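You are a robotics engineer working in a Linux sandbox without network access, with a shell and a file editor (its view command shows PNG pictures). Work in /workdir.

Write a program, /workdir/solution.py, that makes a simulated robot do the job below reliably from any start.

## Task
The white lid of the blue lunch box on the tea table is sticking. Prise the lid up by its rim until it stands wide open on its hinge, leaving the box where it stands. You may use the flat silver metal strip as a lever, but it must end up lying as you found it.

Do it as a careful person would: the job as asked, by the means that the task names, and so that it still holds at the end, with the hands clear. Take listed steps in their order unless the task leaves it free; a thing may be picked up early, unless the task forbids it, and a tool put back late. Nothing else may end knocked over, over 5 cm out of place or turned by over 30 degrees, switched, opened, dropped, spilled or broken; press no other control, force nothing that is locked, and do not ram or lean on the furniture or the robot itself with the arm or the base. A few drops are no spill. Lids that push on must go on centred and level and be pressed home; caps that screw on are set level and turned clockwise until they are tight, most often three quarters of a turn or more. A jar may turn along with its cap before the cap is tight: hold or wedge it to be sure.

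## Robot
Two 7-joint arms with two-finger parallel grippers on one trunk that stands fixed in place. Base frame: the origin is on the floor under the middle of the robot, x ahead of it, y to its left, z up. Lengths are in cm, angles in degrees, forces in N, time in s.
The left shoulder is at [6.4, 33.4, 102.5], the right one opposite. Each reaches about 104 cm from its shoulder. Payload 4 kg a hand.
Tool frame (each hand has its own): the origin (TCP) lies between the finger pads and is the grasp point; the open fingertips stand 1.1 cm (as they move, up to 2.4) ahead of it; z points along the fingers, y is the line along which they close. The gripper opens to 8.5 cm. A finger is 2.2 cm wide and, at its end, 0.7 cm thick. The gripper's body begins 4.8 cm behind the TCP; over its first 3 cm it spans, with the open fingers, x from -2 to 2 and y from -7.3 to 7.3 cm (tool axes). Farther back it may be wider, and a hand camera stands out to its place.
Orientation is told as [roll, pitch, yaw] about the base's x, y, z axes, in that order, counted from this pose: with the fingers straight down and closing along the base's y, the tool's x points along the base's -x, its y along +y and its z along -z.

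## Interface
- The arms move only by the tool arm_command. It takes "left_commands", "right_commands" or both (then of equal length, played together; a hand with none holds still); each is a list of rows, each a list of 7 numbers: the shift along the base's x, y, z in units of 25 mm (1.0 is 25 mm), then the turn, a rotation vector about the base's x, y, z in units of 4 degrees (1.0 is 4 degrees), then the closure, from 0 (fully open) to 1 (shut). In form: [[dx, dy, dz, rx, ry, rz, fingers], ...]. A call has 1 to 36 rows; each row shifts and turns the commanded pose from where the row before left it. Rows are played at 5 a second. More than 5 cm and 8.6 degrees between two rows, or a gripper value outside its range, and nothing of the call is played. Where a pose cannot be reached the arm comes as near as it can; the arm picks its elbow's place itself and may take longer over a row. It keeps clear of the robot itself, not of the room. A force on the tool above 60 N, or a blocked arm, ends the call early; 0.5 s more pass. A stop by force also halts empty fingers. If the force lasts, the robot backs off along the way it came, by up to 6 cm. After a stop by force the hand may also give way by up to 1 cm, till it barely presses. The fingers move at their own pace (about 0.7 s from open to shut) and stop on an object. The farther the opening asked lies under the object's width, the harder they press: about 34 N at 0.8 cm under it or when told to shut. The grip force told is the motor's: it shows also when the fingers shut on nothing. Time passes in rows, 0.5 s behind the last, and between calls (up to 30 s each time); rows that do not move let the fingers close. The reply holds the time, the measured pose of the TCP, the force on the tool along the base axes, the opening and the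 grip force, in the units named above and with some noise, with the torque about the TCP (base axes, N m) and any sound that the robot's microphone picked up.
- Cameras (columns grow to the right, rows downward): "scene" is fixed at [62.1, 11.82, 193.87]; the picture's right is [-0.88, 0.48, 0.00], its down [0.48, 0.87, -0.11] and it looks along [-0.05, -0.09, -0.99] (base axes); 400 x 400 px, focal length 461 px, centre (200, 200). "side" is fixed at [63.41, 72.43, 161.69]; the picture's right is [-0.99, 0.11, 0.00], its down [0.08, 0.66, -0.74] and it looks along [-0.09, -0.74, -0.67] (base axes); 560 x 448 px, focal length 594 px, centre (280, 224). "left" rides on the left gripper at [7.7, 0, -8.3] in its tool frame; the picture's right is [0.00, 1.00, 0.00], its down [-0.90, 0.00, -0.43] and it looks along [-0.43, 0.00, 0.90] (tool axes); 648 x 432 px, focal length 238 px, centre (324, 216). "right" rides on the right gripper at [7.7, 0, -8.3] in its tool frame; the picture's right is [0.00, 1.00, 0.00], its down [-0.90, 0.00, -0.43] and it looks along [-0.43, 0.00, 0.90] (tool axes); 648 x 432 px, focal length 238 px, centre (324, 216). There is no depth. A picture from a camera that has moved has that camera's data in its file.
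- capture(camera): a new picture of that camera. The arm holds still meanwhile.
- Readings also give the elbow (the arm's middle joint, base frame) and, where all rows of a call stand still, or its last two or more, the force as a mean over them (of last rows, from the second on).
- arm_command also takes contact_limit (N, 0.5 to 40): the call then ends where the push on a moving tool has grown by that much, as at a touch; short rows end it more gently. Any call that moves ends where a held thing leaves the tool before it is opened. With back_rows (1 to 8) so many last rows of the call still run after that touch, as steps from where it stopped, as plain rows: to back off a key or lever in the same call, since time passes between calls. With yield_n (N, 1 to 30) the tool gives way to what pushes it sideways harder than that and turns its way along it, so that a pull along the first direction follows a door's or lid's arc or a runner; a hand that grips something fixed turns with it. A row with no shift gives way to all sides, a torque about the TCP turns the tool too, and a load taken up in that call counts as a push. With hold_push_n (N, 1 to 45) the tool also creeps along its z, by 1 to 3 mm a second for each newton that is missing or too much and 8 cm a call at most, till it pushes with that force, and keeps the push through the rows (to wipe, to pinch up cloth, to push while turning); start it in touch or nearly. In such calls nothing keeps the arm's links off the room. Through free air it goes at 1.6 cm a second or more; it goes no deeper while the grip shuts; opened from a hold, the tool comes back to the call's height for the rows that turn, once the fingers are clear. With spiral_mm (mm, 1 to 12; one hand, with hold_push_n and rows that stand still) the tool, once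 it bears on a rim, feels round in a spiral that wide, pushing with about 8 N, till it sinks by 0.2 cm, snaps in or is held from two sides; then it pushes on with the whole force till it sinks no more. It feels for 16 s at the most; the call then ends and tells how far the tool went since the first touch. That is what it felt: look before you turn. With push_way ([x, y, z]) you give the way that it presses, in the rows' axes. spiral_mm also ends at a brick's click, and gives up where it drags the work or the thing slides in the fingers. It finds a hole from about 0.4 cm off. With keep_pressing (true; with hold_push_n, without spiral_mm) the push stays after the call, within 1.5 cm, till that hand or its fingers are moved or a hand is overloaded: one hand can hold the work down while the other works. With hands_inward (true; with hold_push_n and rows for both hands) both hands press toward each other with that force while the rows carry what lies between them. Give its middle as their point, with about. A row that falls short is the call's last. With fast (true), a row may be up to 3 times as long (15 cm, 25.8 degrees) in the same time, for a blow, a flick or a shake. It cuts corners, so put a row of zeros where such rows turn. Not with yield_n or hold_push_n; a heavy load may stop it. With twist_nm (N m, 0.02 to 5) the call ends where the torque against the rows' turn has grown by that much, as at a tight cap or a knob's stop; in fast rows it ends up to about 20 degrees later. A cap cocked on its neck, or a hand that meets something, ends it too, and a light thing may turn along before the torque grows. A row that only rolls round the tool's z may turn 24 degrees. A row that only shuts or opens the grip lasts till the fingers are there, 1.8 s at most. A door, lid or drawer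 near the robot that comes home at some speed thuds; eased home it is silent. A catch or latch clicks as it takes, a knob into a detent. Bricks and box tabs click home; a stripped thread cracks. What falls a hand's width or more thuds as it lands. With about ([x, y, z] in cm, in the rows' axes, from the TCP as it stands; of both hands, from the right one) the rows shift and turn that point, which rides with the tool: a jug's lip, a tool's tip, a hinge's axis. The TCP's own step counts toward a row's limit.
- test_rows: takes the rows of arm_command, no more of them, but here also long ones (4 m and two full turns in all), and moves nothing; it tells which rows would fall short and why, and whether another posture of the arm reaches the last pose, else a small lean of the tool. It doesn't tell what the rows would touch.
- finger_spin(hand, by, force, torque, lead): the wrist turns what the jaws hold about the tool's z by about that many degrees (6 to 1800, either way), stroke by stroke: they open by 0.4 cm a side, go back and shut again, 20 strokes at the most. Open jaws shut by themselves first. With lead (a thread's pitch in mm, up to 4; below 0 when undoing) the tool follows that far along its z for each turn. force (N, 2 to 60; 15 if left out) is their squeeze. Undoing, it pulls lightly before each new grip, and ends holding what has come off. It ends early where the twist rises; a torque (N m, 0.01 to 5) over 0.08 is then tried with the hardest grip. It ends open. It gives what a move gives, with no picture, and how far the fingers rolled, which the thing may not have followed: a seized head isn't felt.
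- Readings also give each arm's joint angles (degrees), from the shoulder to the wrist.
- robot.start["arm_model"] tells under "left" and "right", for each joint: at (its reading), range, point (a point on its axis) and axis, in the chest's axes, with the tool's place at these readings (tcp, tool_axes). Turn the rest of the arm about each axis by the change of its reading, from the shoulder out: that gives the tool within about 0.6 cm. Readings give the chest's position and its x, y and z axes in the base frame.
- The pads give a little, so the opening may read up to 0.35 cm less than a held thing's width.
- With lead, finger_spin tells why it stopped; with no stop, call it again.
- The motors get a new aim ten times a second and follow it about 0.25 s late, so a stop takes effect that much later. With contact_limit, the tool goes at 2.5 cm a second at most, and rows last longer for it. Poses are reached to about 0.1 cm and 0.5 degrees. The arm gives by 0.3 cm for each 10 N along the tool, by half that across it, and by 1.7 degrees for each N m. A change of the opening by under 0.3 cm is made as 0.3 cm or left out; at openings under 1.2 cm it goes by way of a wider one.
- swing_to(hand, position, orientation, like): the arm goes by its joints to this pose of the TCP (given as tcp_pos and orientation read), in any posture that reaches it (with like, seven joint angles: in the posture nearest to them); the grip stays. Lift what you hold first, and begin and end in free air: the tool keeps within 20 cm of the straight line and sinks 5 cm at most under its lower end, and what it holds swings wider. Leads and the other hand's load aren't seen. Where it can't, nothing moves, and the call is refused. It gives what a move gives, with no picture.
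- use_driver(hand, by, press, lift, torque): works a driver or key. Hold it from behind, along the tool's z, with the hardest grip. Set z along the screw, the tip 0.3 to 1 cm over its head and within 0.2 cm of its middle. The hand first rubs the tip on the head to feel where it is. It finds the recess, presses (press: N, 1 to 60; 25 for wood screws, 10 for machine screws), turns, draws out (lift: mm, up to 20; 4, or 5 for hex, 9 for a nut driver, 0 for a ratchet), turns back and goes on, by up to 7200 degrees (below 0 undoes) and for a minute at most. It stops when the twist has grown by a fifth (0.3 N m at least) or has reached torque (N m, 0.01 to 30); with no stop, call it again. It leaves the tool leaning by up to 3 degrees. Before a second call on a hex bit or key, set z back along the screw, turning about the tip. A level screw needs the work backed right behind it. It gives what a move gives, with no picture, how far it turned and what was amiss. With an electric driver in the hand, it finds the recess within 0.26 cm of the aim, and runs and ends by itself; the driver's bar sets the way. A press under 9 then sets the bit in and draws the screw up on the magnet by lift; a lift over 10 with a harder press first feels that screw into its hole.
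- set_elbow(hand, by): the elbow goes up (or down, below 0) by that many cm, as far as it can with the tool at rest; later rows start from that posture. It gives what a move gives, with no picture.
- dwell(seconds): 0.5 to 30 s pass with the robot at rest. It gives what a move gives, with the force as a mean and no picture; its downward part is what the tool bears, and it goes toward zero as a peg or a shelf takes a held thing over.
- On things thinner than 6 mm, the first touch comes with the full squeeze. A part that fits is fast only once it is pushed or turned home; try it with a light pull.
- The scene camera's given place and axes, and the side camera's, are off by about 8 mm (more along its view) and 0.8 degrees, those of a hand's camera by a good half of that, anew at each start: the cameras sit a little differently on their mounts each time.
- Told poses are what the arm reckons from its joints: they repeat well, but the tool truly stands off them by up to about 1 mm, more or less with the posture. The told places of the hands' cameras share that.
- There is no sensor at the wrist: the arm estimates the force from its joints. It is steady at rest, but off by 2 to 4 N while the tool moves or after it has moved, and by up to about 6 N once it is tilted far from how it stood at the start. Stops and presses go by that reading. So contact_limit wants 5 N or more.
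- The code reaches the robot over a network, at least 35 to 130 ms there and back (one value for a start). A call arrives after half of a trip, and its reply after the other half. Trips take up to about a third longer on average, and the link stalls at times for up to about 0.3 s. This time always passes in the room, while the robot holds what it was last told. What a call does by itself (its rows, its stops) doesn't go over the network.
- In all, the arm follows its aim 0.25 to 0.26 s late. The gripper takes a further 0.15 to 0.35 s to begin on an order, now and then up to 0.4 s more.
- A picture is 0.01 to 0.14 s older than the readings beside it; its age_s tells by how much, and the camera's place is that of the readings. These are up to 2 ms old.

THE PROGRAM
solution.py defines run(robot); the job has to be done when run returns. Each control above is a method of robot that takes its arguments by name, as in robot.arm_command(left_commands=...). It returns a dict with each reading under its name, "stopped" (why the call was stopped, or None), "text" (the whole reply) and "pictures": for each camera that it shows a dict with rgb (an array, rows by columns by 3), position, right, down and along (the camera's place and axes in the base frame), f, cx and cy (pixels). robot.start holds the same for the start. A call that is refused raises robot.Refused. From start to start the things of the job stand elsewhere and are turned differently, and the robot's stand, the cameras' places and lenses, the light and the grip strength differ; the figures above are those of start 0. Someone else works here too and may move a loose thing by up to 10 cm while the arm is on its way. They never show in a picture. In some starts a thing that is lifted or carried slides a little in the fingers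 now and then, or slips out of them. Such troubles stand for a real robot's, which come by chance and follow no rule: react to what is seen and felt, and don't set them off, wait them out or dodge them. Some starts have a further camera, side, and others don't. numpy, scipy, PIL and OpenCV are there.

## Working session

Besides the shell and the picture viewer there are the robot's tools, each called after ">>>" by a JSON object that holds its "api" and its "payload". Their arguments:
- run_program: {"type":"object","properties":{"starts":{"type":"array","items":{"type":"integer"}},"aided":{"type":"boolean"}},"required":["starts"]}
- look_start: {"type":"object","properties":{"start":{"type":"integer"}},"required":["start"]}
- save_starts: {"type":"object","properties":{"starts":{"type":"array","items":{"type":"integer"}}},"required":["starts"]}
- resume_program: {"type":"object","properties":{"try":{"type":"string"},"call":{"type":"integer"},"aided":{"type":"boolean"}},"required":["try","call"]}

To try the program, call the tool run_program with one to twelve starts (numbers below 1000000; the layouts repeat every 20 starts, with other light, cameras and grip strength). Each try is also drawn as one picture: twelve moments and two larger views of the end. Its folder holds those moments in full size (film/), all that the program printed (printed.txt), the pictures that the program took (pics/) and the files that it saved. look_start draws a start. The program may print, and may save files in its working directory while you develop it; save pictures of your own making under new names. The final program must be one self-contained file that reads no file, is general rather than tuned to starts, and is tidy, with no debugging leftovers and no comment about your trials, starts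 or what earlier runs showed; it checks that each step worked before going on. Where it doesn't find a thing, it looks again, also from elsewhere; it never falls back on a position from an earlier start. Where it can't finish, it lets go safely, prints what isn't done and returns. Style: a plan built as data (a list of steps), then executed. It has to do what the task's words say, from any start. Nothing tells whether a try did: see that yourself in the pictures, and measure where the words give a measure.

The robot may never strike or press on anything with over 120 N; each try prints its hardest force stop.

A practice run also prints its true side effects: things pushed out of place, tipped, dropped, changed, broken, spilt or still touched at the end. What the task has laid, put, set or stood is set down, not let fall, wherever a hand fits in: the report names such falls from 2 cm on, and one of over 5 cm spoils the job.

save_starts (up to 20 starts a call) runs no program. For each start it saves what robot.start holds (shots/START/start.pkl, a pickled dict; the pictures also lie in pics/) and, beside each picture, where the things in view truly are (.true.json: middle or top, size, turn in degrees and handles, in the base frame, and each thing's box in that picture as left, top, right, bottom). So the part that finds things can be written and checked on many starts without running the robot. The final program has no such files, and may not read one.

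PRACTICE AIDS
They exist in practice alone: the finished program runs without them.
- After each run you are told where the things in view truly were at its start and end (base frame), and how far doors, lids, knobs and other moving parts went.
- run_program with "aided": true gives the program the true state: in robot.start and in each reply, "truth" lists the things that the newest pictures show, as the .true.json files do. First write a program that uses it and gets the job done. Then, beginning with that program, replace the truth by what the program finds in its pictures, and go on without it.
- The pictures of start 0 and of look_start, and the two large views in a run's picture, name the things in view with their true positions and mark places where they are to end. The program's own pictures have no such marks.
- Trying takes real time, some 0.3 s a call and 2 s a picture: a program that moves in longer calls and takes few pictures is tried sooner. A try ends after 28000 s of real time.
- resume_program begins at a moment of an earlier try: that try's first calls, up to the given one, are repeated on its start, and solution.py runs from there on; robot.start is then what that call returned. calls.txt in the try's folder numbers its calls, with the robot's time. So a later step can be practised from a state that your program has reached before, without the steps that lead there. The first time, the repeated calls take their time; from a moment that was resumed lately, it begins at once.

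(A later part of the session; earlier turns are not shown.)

View /workdir/dev/m_scene0.png

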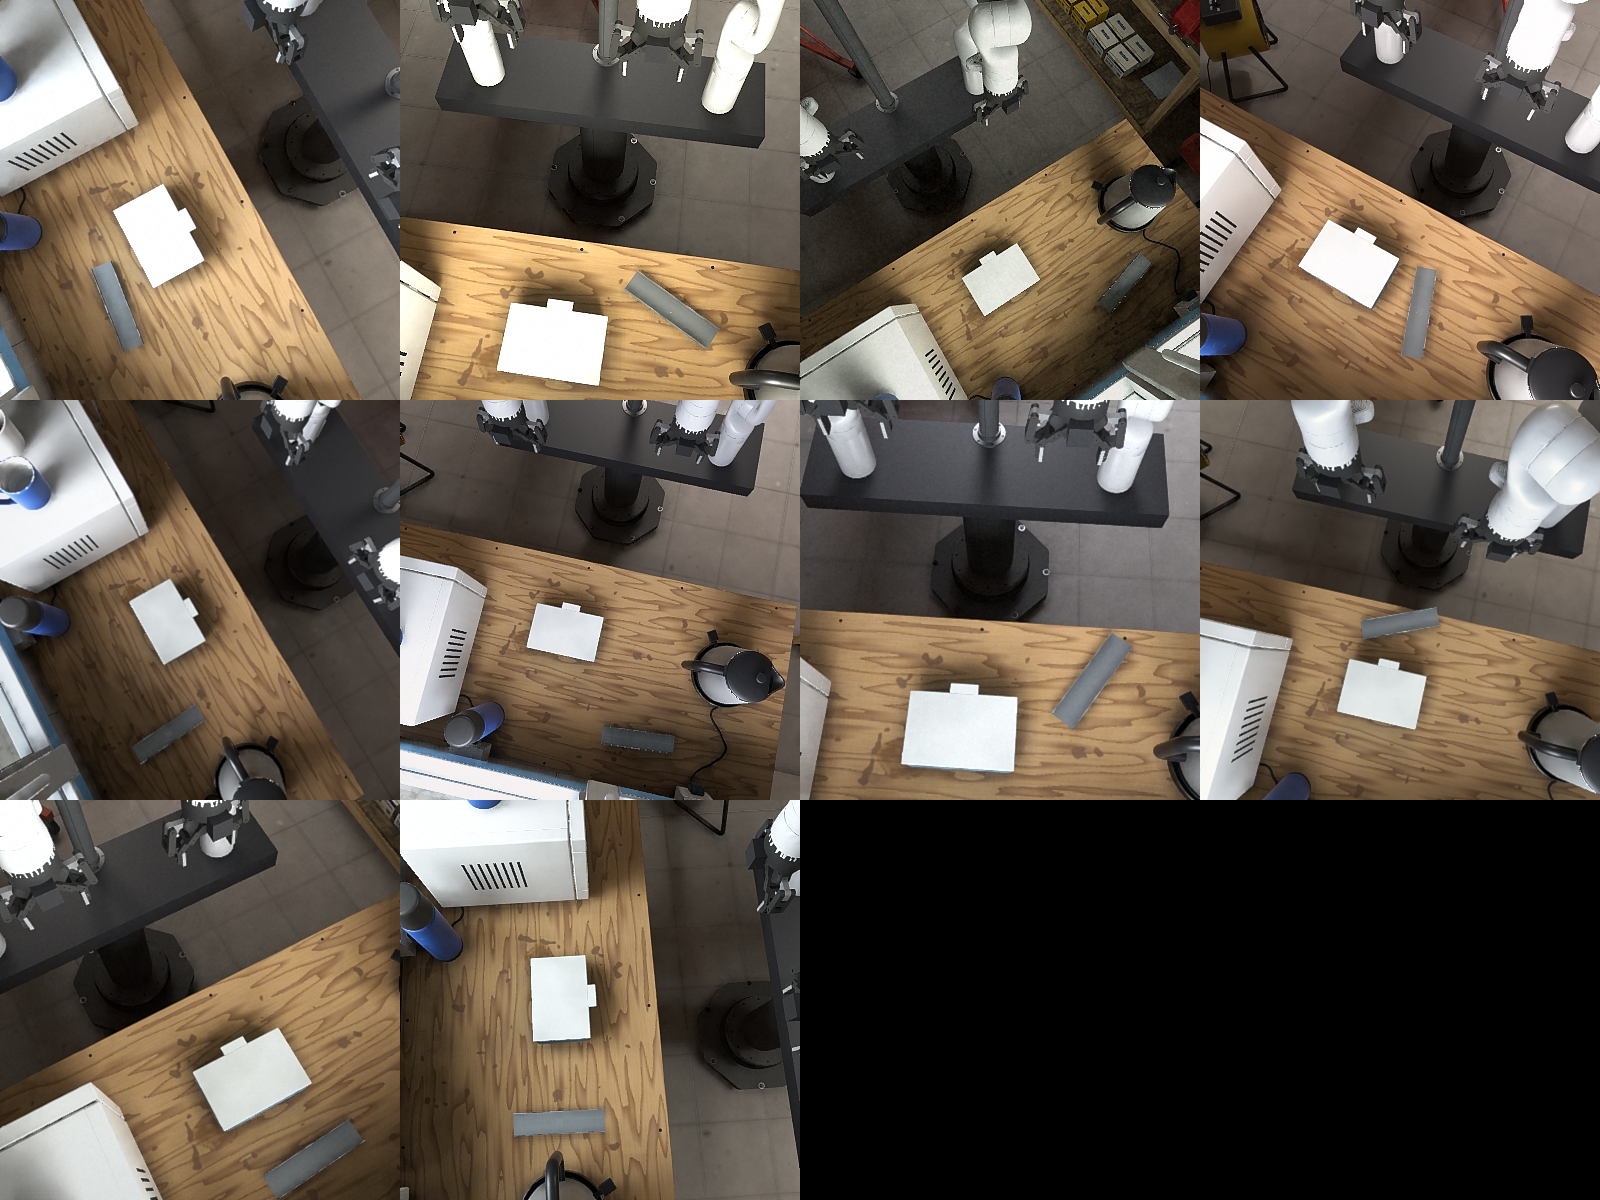

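View /workdir/dev/m_scene1.png

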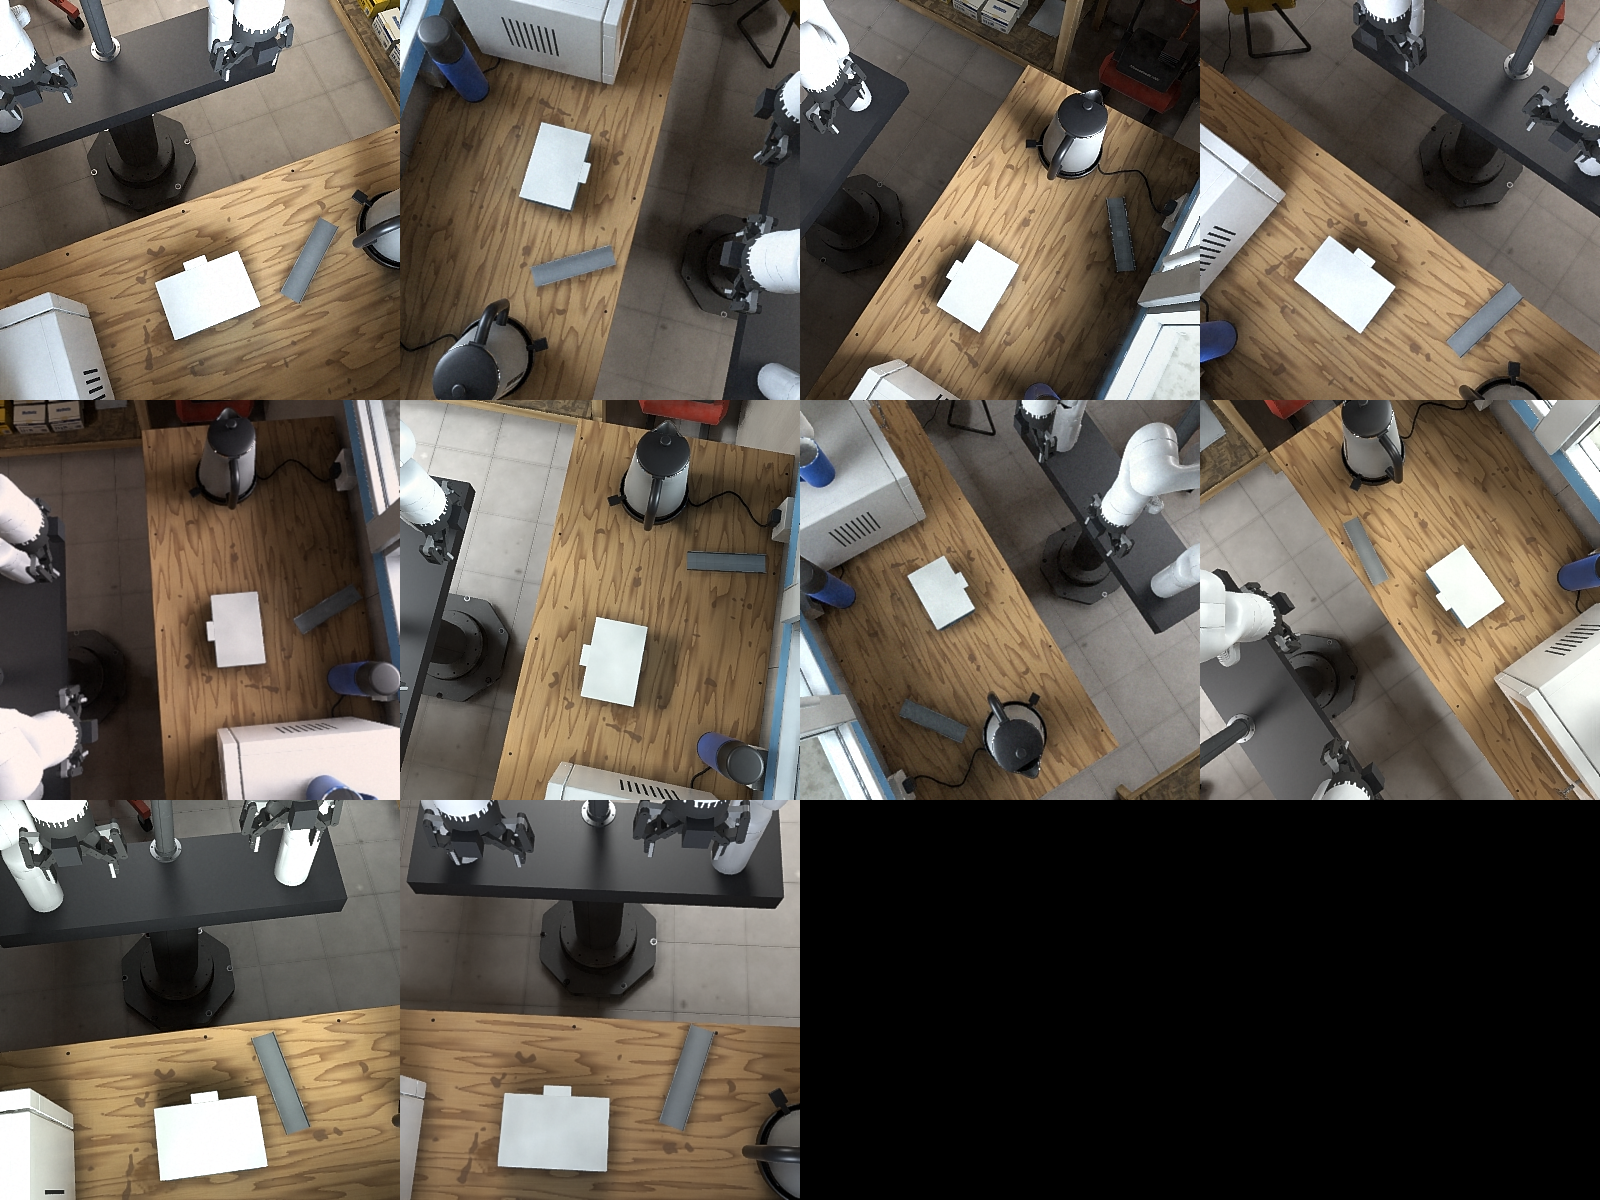

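View /workdir/dev/m_side0.png

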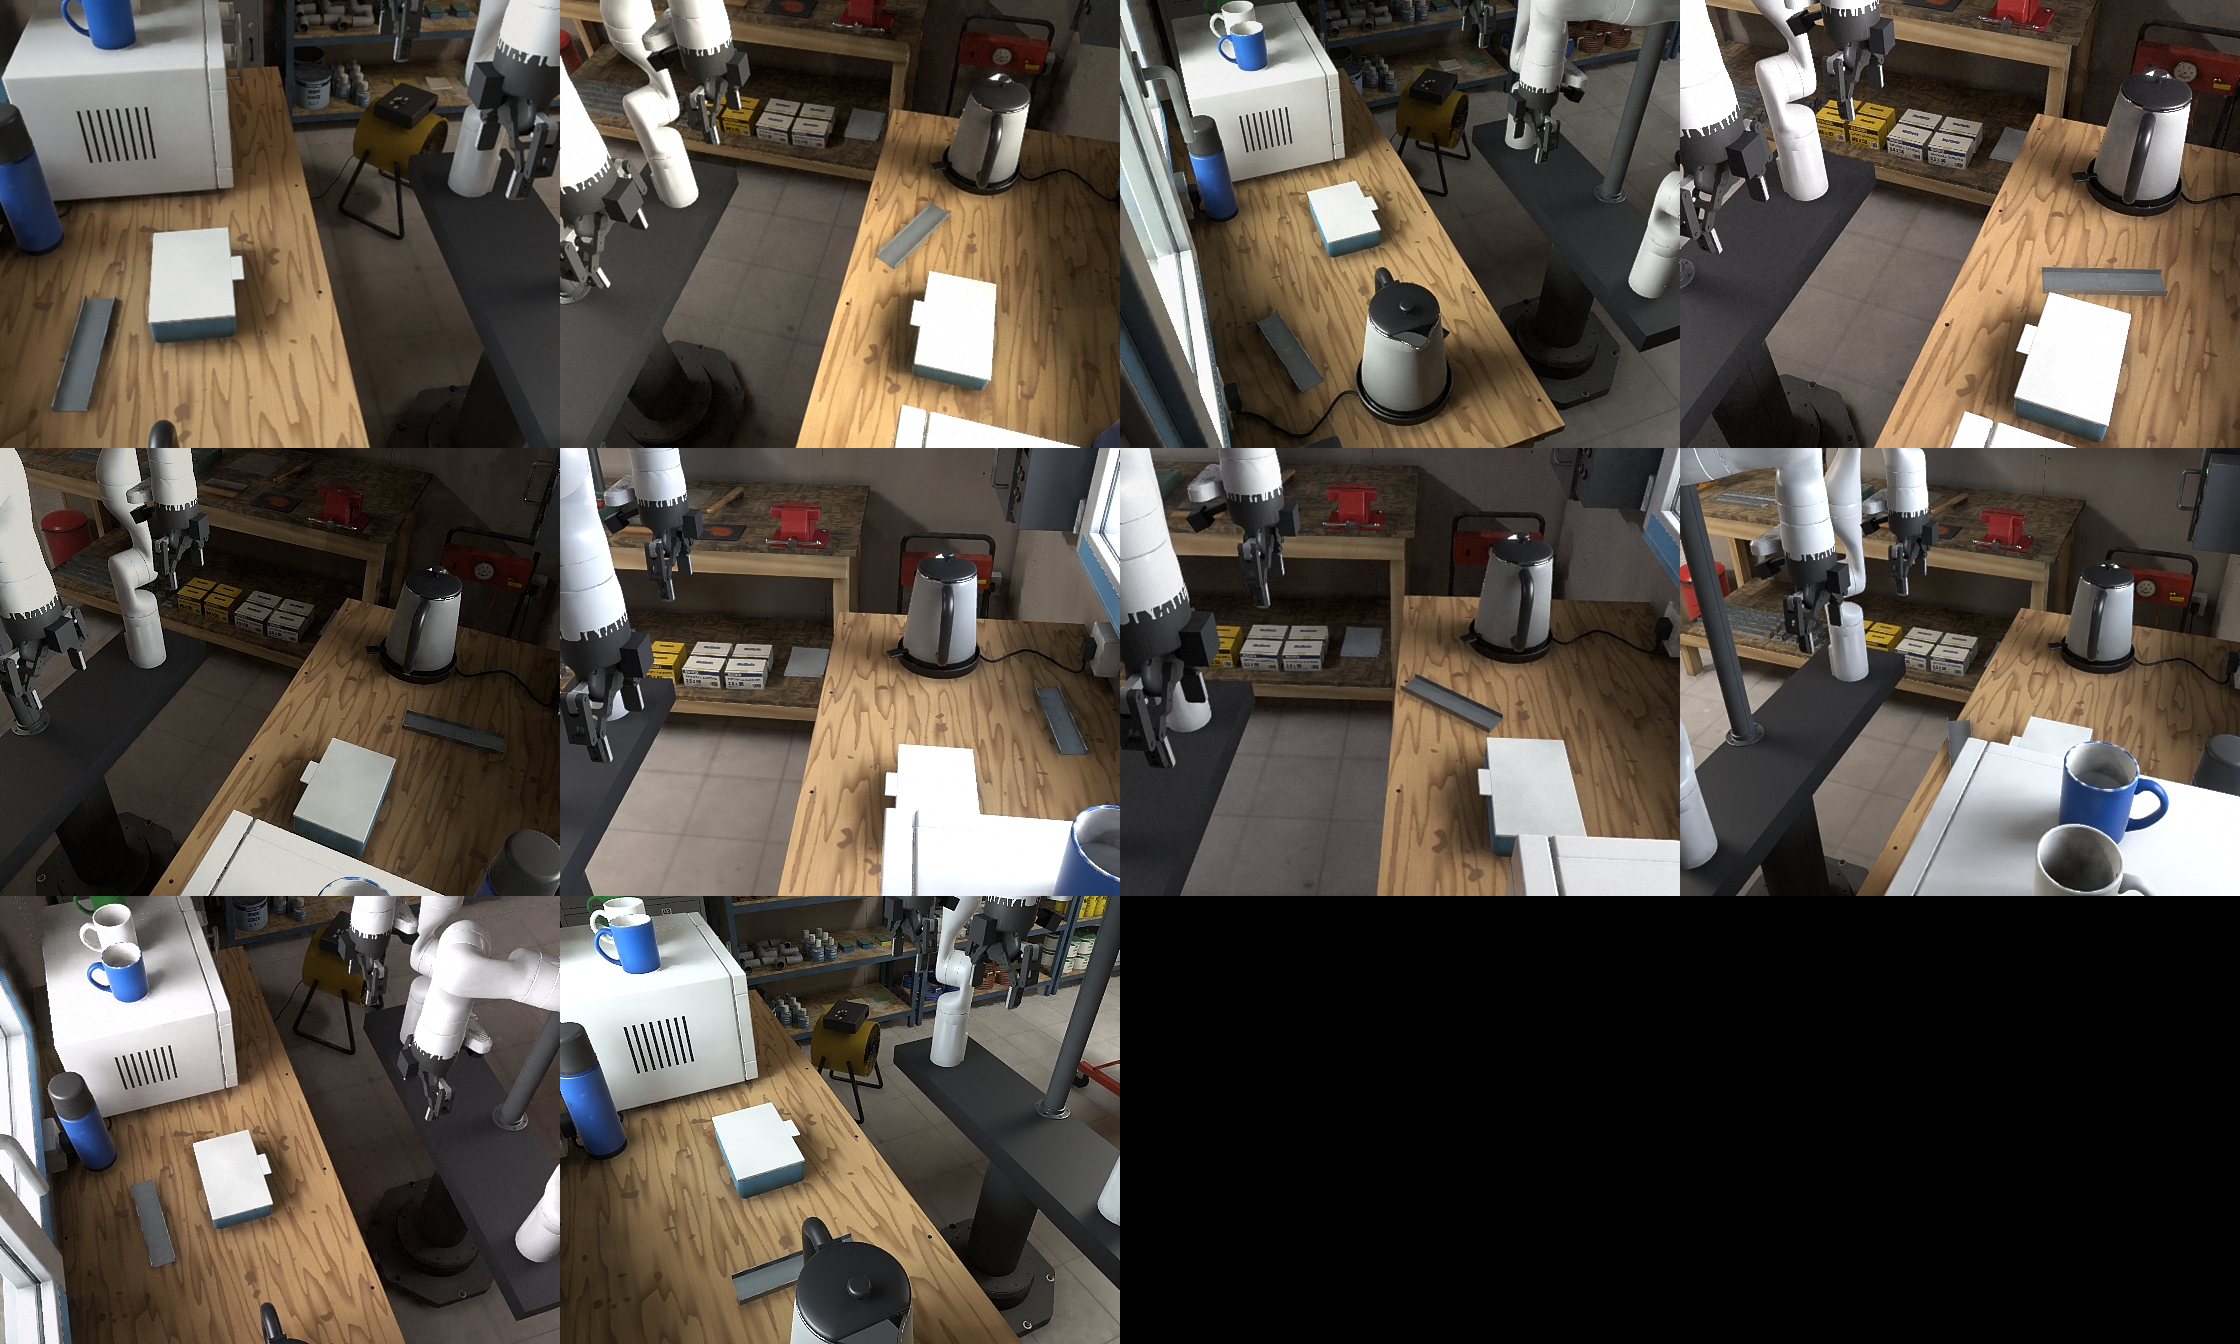

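```bash
cd /workdir; python -c "
from PIL import Image
a=Image.open('shots/5/pics/000_side.png').crop((0,0,180,330)).resize((540,990),Image.LANCZOS)
b=Image.open('shots/4/pics/000_side.png').crop((60,0,240,200)).resize((720,800),Image.LANCZOS)
c=Image.open('shots/1/pics/000_side.png').crop((40,0,240,200)).resize((700,700),Image.LANCZOS)
im=Image.new('RGB',(1960,990)); im.paste(a,(0,0)); im.paste(b,(540,0)); im.paste(c,(1260,0)); im.save('dev/grip.png')"
cat > solution.py <<'E'
import numpy as np
from scipy.spatial.transform import Rotation as Rot
from PIL import Image
R0=np.diag([-1.,1,-1])
def Rof(o): return Rot.from_euler('xyz',o,degrees=True).as_matrix()@R0
def oof(R): return Rot.from_matrix(R@R0.T).as_euler('xyz',degrees=True)
def run(robot):
    st={'r':robot.start}
    def move(hand,p,R,g=0,**kw):
        r=st['r']; p0=np.array(r[hand+'_tcp_pos']); Ra=Rof(r[hand+'_orientation'])
        rv=Rot.from_matrix(R@Ra.T).as_rotvec(degrees=True); d=np.array(p)-p0
        n=int(max(1,np.ceil(np.linalg.norm(d)/3),np.ceil(np.linalg.norm(rv)/7)))
        rows=[[*(d/n/2.5),*(rv/n/4),g]]*n
        r=robot.arm_command(**{hand+'_commands':rows},**kw); st['r']=r
        print(r['text']); print(list(r['pictures']))
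        return r
    lid=[t for t in robot.start['truth'] if t['name']=='lunch box lid'][0]
    print(robot.start['truth'])
    h=np.array(lid['handles'][0]); c=np.array(lid['centre'])
    move('left',[h[0]-3,h[1],112],Rof([0,0,0]))
    r=robot.capture(camera='left'); print(r['text'])
    move('left',[h[0]-3,h[1],102],Rof([0,0,0]))
    r=robot.capture(camera='left')
    move('left',[h[0]-10,h[1],103],Rof([0,-20,0]))
    r=robot.capture(camera='left')
    move('left',[h[0]-10,h[1],100],Rof([0,-40,0]))
    r=robot.capture(camera='left')
    r=robot.capture(camera='side')
    move('left',[h[0]-10,h[1]+5,110],Rof([0,0,0]))
    for yaw in (-45,-90,45,90,135):
        rv=[0,0,yaw/4]
        print(yaw,robot.test_rows(left_commands=[[0,0,0,*rv,0]])['text'])
    move('left',[c[0],h[1]+17,104],Rof([0,0,-90]))
    move('left',[c[0]-3,h[1]+17,100],Rof([0,-20,-90]))
    r=robot.capture(camera='left')
    r=robot.capture(camera='side')
    move('left',[c[0]-3,h[1]+17,110],Rof([0,0,-90]),1)
    r=robot.capture(camera='left')
    r=robot.capture(camera='side')
E
```

```text
(no output)
```

View /workdir/dev/grip.png

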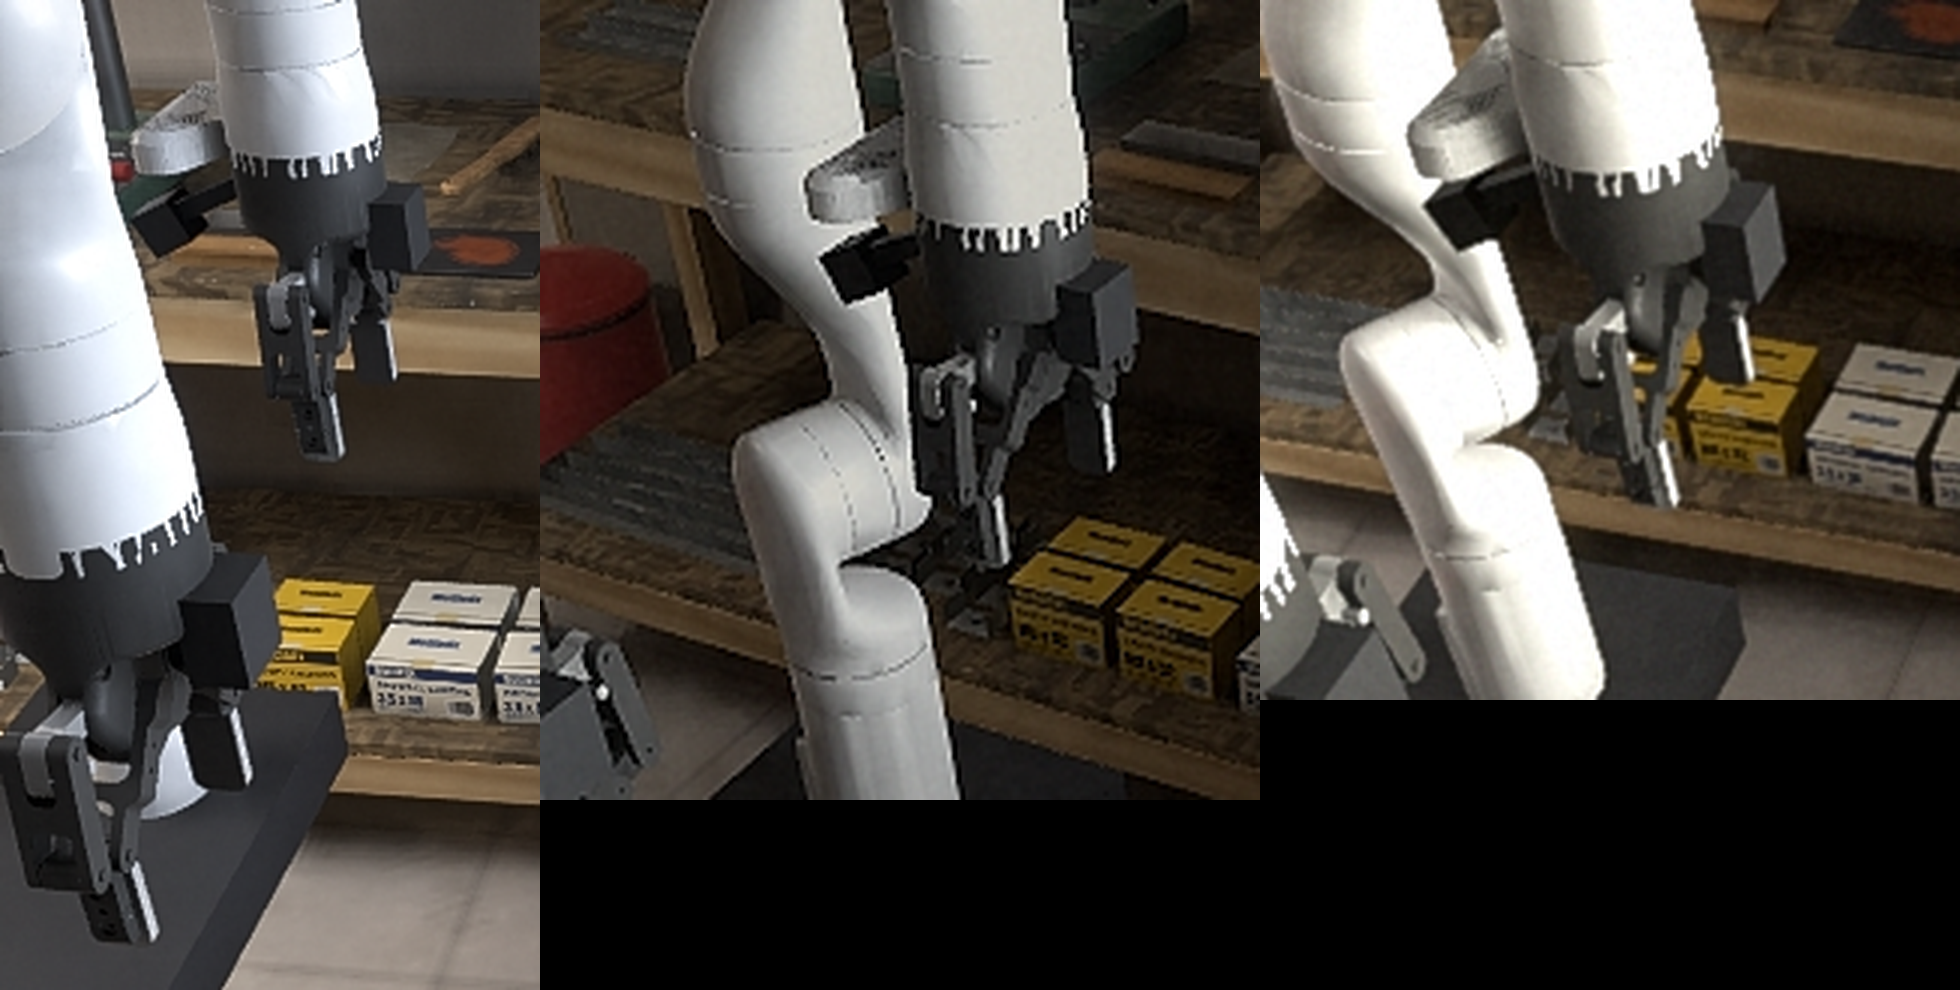

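```bash
cd /workdir; sed -i 's/h\[1\]+17/h[1]+13/g' solution.py
```

```text
(no output)
```

>>> {"api": "run_program", "payload": {"starts": [0], "aided": true}}

```text
start 0: the program ran to its end; ended at 14 s after 22 calls; force stops 0; side effects: none; picture: runs/002_start0/film.png
truly, at the start (base frame, cm): lunch box lid middle [68.8, 6.0, 93.2], turned to -0.0 degrees (shut 0.0, open 120.0); short track offcut middle [84.9, 15.3, 88.6], turned 84.0 degrees; microwave door middle [62.6, -36.4, 102.1], turned to 0.0 degrees (shut 0.0, open 100.0)
truly, at the end (base frame, cm): lunch box lid middle [68.8, 6.0, 93.2], turned to -0.0 degrees (shut 0.0, open 120.0); short track offcut middle [84.9, 15.3, 88.6], turned 84.0 degrees; lunch box middle [69.0, 6.0, 90.4], turned -90.0 degrees; kettle switch middle [61.1, 46.3, 91.8], turned to 0.0 degrees (shut 0.0, open 14.0); kettle middle [70.8, 48.7, 99.4], turned -90.0 degrees; microwave door middle [62.6, -36.4, 102.1], turned to 0.0 degrees (shut 0.0, open 100.0); kettle base middle [70.8, 51.8, 89.1], turned -90.0 degrees; flask cup middle [95.7, -9.3, 111.2], turned 0.0 degrees; vacuum flask middle [95.7, -9.3, 100.6], turned 0.0 degrees
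truly, parts that move: lunch box lid turns from 0 (shut) to 120 (open) degrees: -0 at the start, -0 to -0 on the way, -0 at the end; microwave door turns from 0 (shut) to 100 (open) degrees: 0 at the start, 0 to 0 on the way, 0 at the end; kettle switch turns from 0 (shut) to 14 (open) degrees: 0 at the start, 0 to 0 on the way, 0 at the end
: [-3.3, 61.8, -102.1, 46.7, 75.7, 117.1, 175.4]
left_elbow: [42.6, 36.4, 122.91]
left hand out of reach, approached as far as the arm can: row 7 (row 7: joint 6, 7 at its end (1 is at the shoulder); short by 0.7 cm and 3.0 degrees)
right_tcp_pos: [35.33, -13.04, 120.74]
right_orientation: [0.0, -0.1, 0.0]
right_ft_force: [0.1, 1.2, 0.0]
right_wrist_torque: [-0.15, -0.07, -0.01]
right_finger_gap: 8.52
right_grip_force: 0.1
right_joint angles: [30.8, 6.8, -3.9, 69.6, 0.5, 103.6, 145.5]
right_elbow: [10.5, -30.89, 144.29]
left joints allow a turn about the tool's z of: [0.0, -360.0]
chest position: [-0.01, 0.0, 102.46]
chest axes: [[1.0, 0.0, 0.0], [0.0, 1.0, 0.0], [0.0, 0.0, 1.0]]
[]
t: 12.7
left_tcp_pos: [60.34, 15.16, 106.71]
left_orientation: [0.1, -0.6, -46.4]
left_ft_force: [0.6, -1.5, 1.5]
left_wrist_torque: [0.16, 0.13, -0.05]
left_finger_gap: 8.52
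left_grip_force: 0.0
left_joint angles: [-3.8, 62.8, -104.6, 48.1, 77.6, 117.5, 175.4]
left_elbow: [43.0, 36.8, 122.31]
left hand out of reach, approached as far as the arm can: row 1 (row 1: joint 6, 7 at its end (1 is at the shoulder); short by 1.2 cm and 6.0 degrees)
right_tcp_pos: [35.32, -13.04, 120.74]
right_orientation: [0.0, -0.1, 0.0]
right_ft_force: [-0.2, 1.3, 0.0]
right_wrist_torque: [-0.18, -0.11, 0.01]
right_finger_gap: 8.52
right_grip_force: 0.0
right_joint angles: [30.8, 6.8, -3.9, 69.6, 0.5, 103.6, 145.5]
right_elbow: [10.5, -30.89, 144.29]
left joints allow a turn about the tool's z of: [0.0, -360.0]
chest position: [-0.01, 0.0, 102.46]
chest axes: [[1.0, 0.0, 0.0], [0.0, 1.0, 0.0], [0.0, 0.0, 1.0]]
[]
t: 14.3
left_tcp_pos: [60.34, 15.11, 106.7]
left_orientation: [0.2, -1.0, -46.9]
left_ft_force: [0.5, -1.6, 1.8]
left_wrist_torque: [0.25, 0.2, 0.06]
left_finger_gap: 0.0
left_grip_force: 10.2
left_joint angles: [-4.1, 62.8, -104.7, 48.7, 77.5, 117.2, 175.6]
left_elbow: [42.89, 36.99, 122.31]
left hand out of reach, approached as far as the arm can: row 1 (row 1: joint 6, 7 at its end (1 is at the shoulder); short by 1.1 cm and 6.0 degrees)
right_tcp_pos: [35.32, -13.04, 120.74]
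right_orientation: [0.0, -0.1, 0.0]
right_ft_force: [-0.3, 1.3, -0.1]
right_wrist_torque: [-0.16, -0.1, 0.0]
right_finger_gap: 8.52
right_grip_force: 0.0
right_joint angles: [30.8, 6.8, -3.9, 69.6, 0.5, 103.6, 145.5]
right_elbow: [10.5, -30.89, 144.29]
left joints allow a turn about the tool's z of: [0.0, -360.0]
chest position: [-0.01, 0.0, 102.46]
chest axes: [[1.0, 0.0, 0.0], [0.0, 1.0, 0.0], [0.0, 0.0, 1.0]]
[]
```

```bash
cd /workdir; ls -R runs/002_start0; cat runs/002_start0/calls.txt; grep -v '^right_\|chest' runs/002_start0/printed.txt | head -120
```

```text
runs/002_start0:
calls.txt
film
film.png
pics
printed.txt
solution.py

runs/002_start0/film:
00_0s.png
01_0s.png
02_5s.png
03_5s.png
04_5s.png
05_5s.png
06_12s.png
07_12s.png
08_12s.png
09_12s.png
10_14s.png
11_14s.png

runs/002_start0/pics:
000_left.json
000_left.png
000_right.json
000_right.png
000_scene.json
000_scene.png
000_side.json
000_side.png
002_left.json
002_left.png
004_left.json
004_left.png
007_left.json
007_left.png
009_left.json
009_left.png
010_side.json
010_side.png
020_left.json
020_left.png
021_side.json
021_side.png
023_left.json
023_left.png
024_side.json
024_side.png
1 2.8 s arm_command
2 2.8 s capture
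3 4.2 s arm_command
4 4.2 s capture
5 5.4 s arm_command
6 5.5 s capture
7 6.7 s arm_command
8 6.7 s capture
9 6.8 s capture
10 8.6 s arm_command
11 8.6 s test_rows
12 8.7 s test_rows
13 8.7 s test_rows
14 8.8 s test_rows
15 8.8 s test_rows
16 11.9 s arm_command
17 12.7 s arm_command
18 12.7 s capture
19 12.8 s capture
20 14.3 s arm_command
21 14.4 s capture
22 14.4 s capture
[{'name': 'lunch box lid', 'centre': [68.8, 6.0, 93.2], 'handles': [[61.8, 6.0, 93.2]], 'moves': 'turns', 'axis': [0.0, 1.0, 0.0], 'pivot': [75.4, 6.0, 92.8], 'now': -0.0, 'shut_open': [0.0, 120.0]}, {'name': 'short track offcut', 'centre': [84.9, 15.3, 88.6], 'size': [20.0, 4.8, 1.2], 'yaw': 84.0, 'tilt': 0, 'foot_top_z': [88.0, 89.2]}, {'name': 'microwave door', 'centre': [62.6, -36.4, 102.1], 'handles': [[57.4, -50.9, 102.1]], 'moves': 'turns', 'axis': [0.0, 0.0, -1.0], 'pivot': [61.2, -19.2, 101.5], 'now': 0.0, 'shut_open': [0.0, 100.0]}]
t: 2.8
left_tcp_pos: [58.79, 5.99, 111.92]
left_orientation: [0.0, 0.1, -0.1]
left_ft_force: [-0.3, 0.8, 0.9]
left_wrist_torque: [-0.16, 0.1, -0.08]
left_finger_gap: 8.52
left_grip_force: 0.1
left_joint angles: [30.7, 44.9, 16.2, 25.6, -12.2, 110.3, 156.8]
left_elbow: [31.99, 18.28, 132.08]
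left joints allow a turn about the tool's z of: [20.0, -340.0]
[]
taken
t: 4.2
left_tcp_pos: [58.76, 5.99, 102.04]
left_orientation: [-0.1, 0.0, -0.1]
left_ft_force: [-0.3, 0.1, 0.6]
left_wrist_torque: [0.02, 0.09, -0.03]
left_finger_gap: 8.52
left_grip_force: 0.1
left_joint angles: [34.1, 41.6, 17.3, 51.1, -11.5, 88.6, 159.4]
left_elbow: [29.61, 17.81, 133.8]
left joints allow a turn about the tool's z of: [20.0, -360.0]
[]
t: 5.4
left_tcp_pos: [51.79, 6.0, 102.99]
left_orientation: [0.1, -20.2, 0.1]
left_ft_force: [1.4, -0.3, -1.2]
left_wrist_torque: [0.04, 0.17, -0.2]
left_finger_gap: 8.52
left_grip_force: 0.0
left_joint angles: [49.5, 20.3, 17.0, 88.7, 6.7, 55.3, 142.4]
left_elbow: [16.0, 22.11, 141.9]
left joints allow a turn about the tool's z of: [40.0, -360.0]
[]
t: 6.7
left_tcp_pos: [51.77, 6.07, 99.99]
left_orientation: [-0.4, -39.9, 0.5]
left_ft_force: [-0.1, 1.1, -2.3]
left_wrist_torque: [-0.04, -0.3, -0.4]
left_finger_gap: 8.52
left_grip_force: 0.0
left_joint angles: [75.9, 19.2, 39.0, 111.1, 31.7, 26.1, 112.5]
left_elbow: [10.1, 19.39, 142.09]
left joints allow a turn about the tool's z of: [80.0, -210.0]
[]
t: 8.6
left_tcp_pos: [51.73, 10.81, 109.95]
left_orientation: [0.0, 0.0, -0.2]
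left_ft_force: [0.4, -0.5, 1.1]
left_wrist_torque: [0.11, 0.28, 0.16]
left_finger_gap: 8.52
left_grip_force: 0.0
left_joint angles: [31.4, 27.5, 10.6, 60.8, -4.9, 92.2, 158.0]
left_elbow: [22.91, 23.3, 139.8]
left joints allow a turn about the tool's z of: [20.0, -360.0]
[]
-45 every row is in reach
-90 left hand would fall short: row 1 (row 1: joint 6, 7 at its end (1 is at the shoulder); short by 0.1 cm and 29.0 degrees; another posture of the arm reaches the last pose)
45 every row is in reach
90 every row is in reach
135 every row is in reach
t: 11.9
left_tcp_pos: [60.34, 15.05, 106.94]
left_orientation: [-0.1, -0.2, -45.3]
left_ft_force: [0.2, -0.1, 2.1]
left_wrist_torque: [0.02, 0.11, 0.02]
left_finger_gap: 8.52
left_grip_force: 0.2
left_joint angles: [-3.3, 61.8, -102.1, 46.7, 75.7, 117.1, 175.4]
left_elbow: [42.6, 36.4, 122.91]
left hand out of reach, approached as far as the arm can: row 7 (row 7: joint 6, 7 at its end (1 is at the shoulder); short by 0.7 cm and 3.0 degrees)
left joints allow a turn about the tool's z of: [0.0, -360.0]
[]
t: 12.7
left_tcp_pos: [60.34, 15.16, 106.71]
left_orientation: [0.1, -0.6, -46.4]
left_ft_force: [0.6, -1.5, 1.5]
left_wrist_torque: [0.16, 0.13, -0.05]
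left_finger_gap: 8.52
left_grip_force: 0.0
left_joint angles: [-3.8, 62.8, -104.6, 48.1, 77.6, 117.5, 175.4]
left_elbow: [43.0, 36.8, 122.31]
left hand out of reach, approached as far as the arm can: row 1 (row 1: joint 6, 7 at its end (1 is at the shoulder); short by 1.2 cm and 6.0 degrees)
left joints allow a turn about the tool's z of: [0.0, -360.0]
[]
t: 14.3
left_tcp_pos: [60.34, 15.11, 106.7]
left_orientation: [0.2, -1.0, -46.9]
left_ft_force: [0.5, -1.6, 1.8]
left_wrist_torque: [0.25, 0.2, 0.06]
left_finger_gap: 0.0
left_grip_force: 10.2
left_joint angles: [-4.1, 62.8, -104.7, 48.7, 77.5, 117.2, 175.6]
left_elbow: [42.89, 36.99, 122.31]
left hand out of reach, approached as far as the arm can: row 1 (row 1: joint 6, 7 at its end (1 is at the shoulder); short by 1.1 cm and 6.0 degrees)
left joints allow a turn about the tool's z of: [0.0, -360.0]
[]
```

View /workdir/runs/002_start0/film.png

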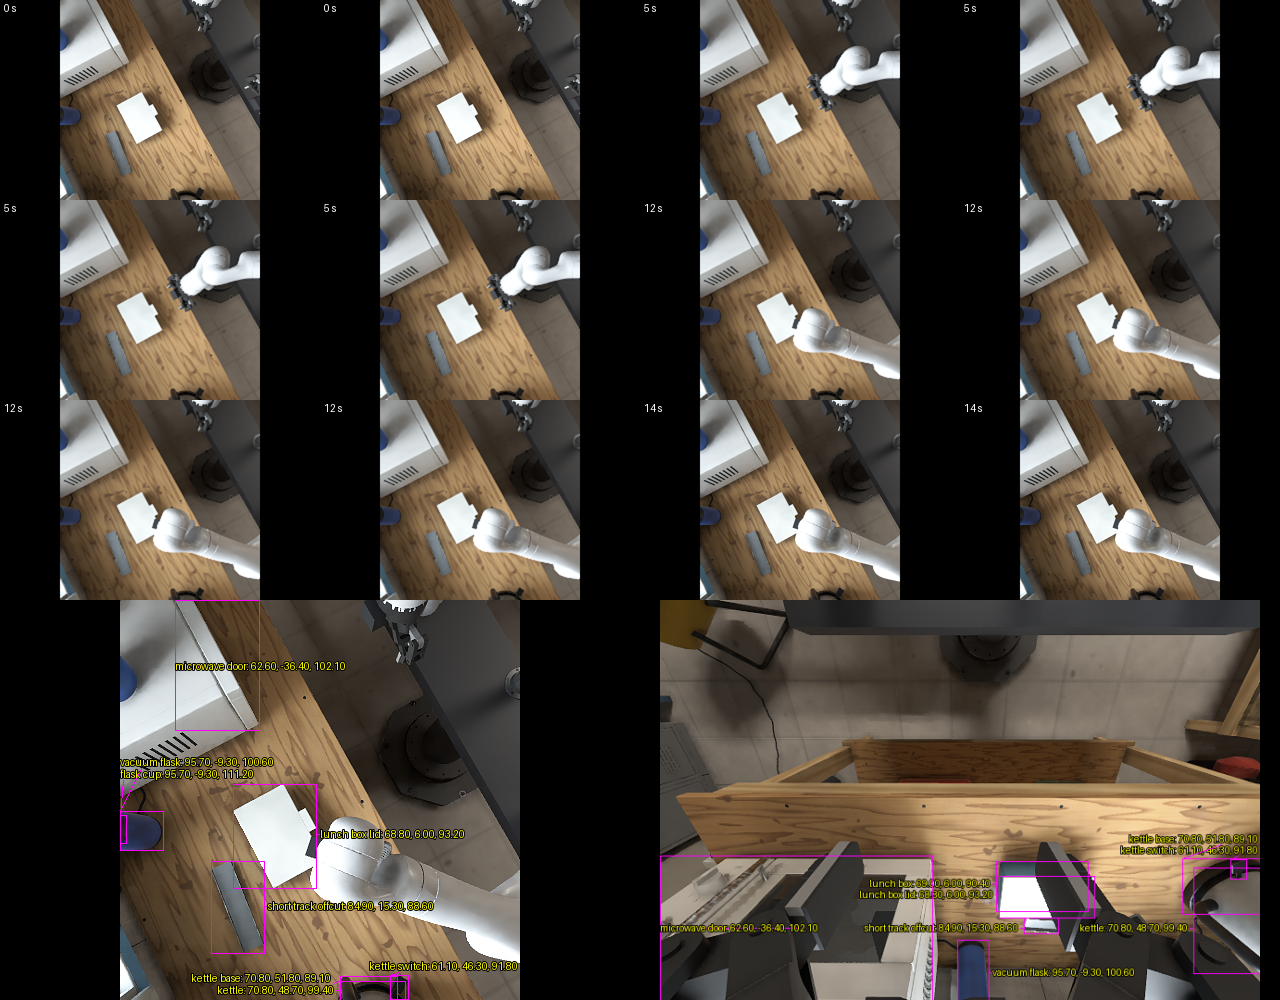

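```bash
cd /workdir; python -c "
from PIL import Image
im=Image.new('RGB',(1296*1+648,864))
for i,n in enumerate(['002_left','004_left','007_left','009_left','020_left','023_left']):
    im.paste(Image.open(f'runs/002_start0/pics/{n}.png'),((i%3)*648,(i//3)*432))
im.save('dev/a.png')"
```

```text
(no output)
```

View /workdir/dev/a.png

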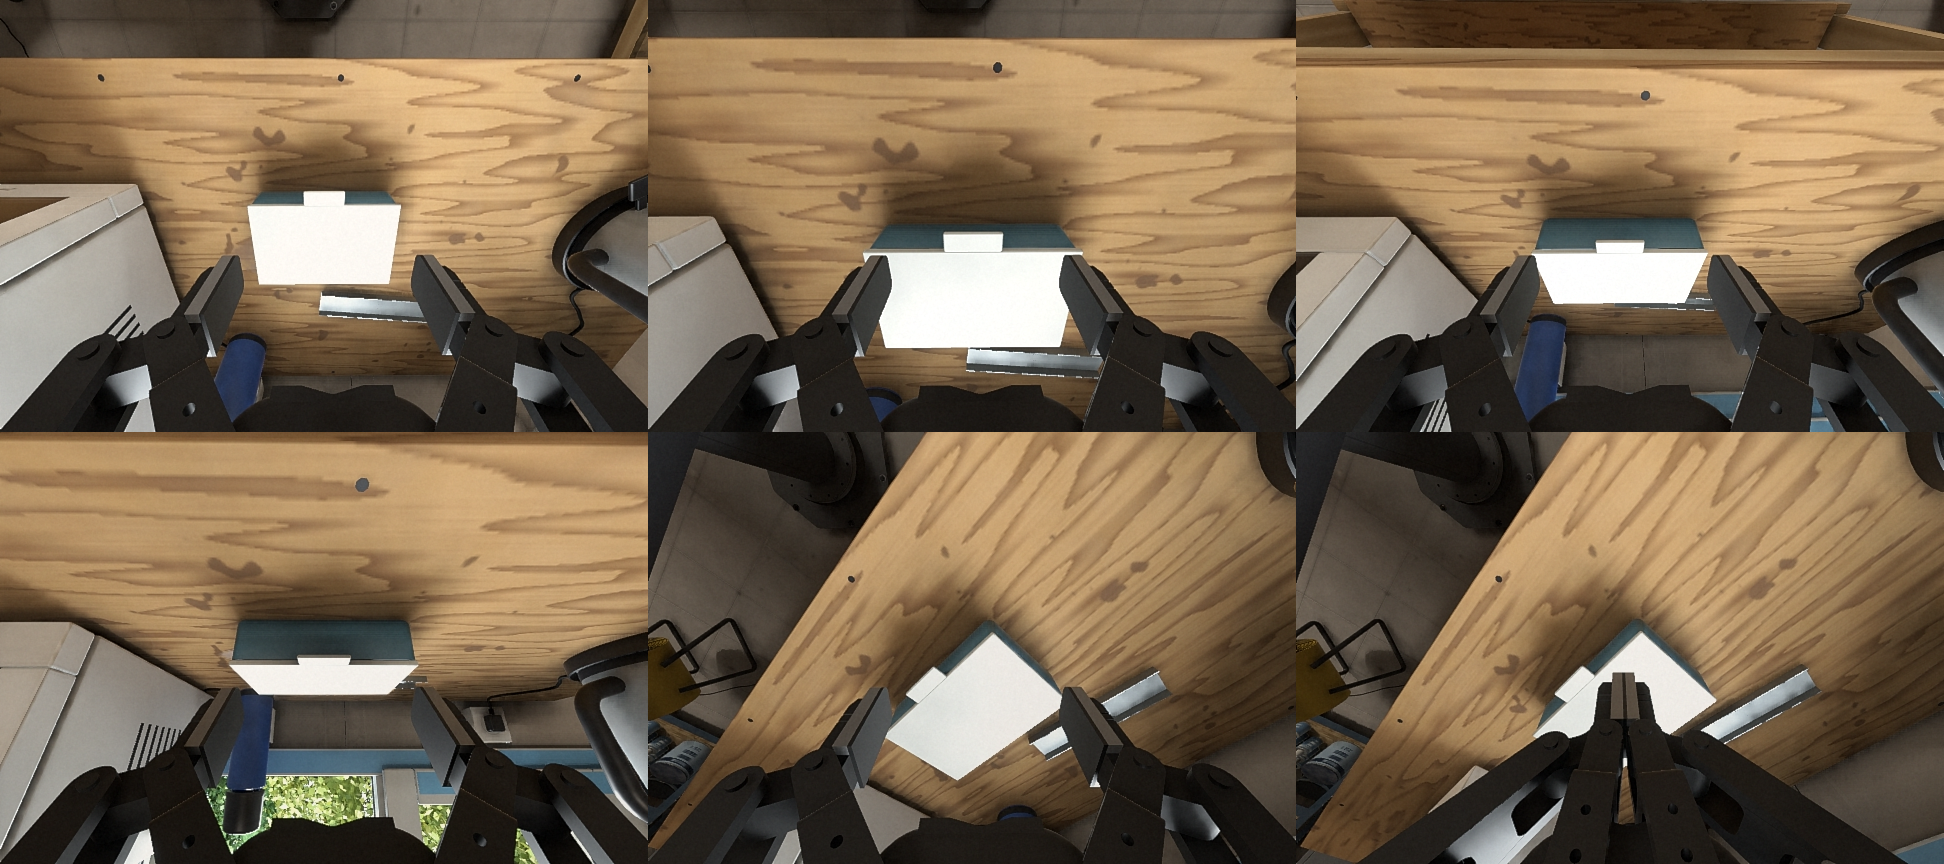

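```bash
cd /workdir; python -c "
from PIL import Image
im=Image.new('RGB',(1500,1300))
im.paste(Image.open('runs/002_start0/pics/009_left.png').crop((200,170,450,280)).resize((1500,660),Image.BICUBIC),(0,0))
im.paste(Image.open('runs/002_start0/pics/004_left.png').crop((200,200,450,300)).resize((1500,600),Image.BICUBIC),(0,670))
im.save('dev/a.png')"
cat > dev/geo.py <<'E'
import json,numpy as np
def cam(f):
    d=json.load(open(f)); return {k:np.array(v) for k,v in d.items()}
def ray(c,u,v): return c['along']+c['right']*(u-c['cx'])/c['f']+c['down']*(v-c['cy'])/c['f']
def onz(c,u,v,z):
    d=ray(c,u,v); return c['position']+d*(z-c['position'][2])/d[2]
def proj(c,P):
    q=np.asarray(P,float)-c['position']; w=q@c['along']
    return np.stack([c['cx']+c['f']*(q@c['right'])/w,c['cy']+c['f']*(q@c['down'])/w],-1)
E
cat runs/002_start0/pics/009_left.json runs/002_start0/pics/004_left.json runs/002_start0/pics/002_left.json
```

```text
{"position": [40.6, 6.09, 101.49], "right": [-0.002, 1.0, -0.0053], "down": [0.4154, 0.0057, 0.9096], "along": [0.9096, -0.0004, -0.4154], "f": 238.4, "cx": 324.0, "cy": 216.0, "age_s": 0.041}{"position": [51.13, 6.12, 110.39], "right": [0.0014, 1.0, -0.0017], "down": [0.9026, -0.0005, 0.4304], "along": [0.4304, -0.0022, -0.9026], "f": 238.4, "cx": 324.0, "cy": 216.0, "age_s": 0.043}{"position": [51.2, 6.1, 120.28], "right": [0.001, 1.0, -0.0009], "down": [0.9034, -0.0005, 0.4287], "along": [0.4287, -0.0012, -0.9034], "f": 238.4, "cx": 324.0, "cy": 216.0, "age_s": 0.038}
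```

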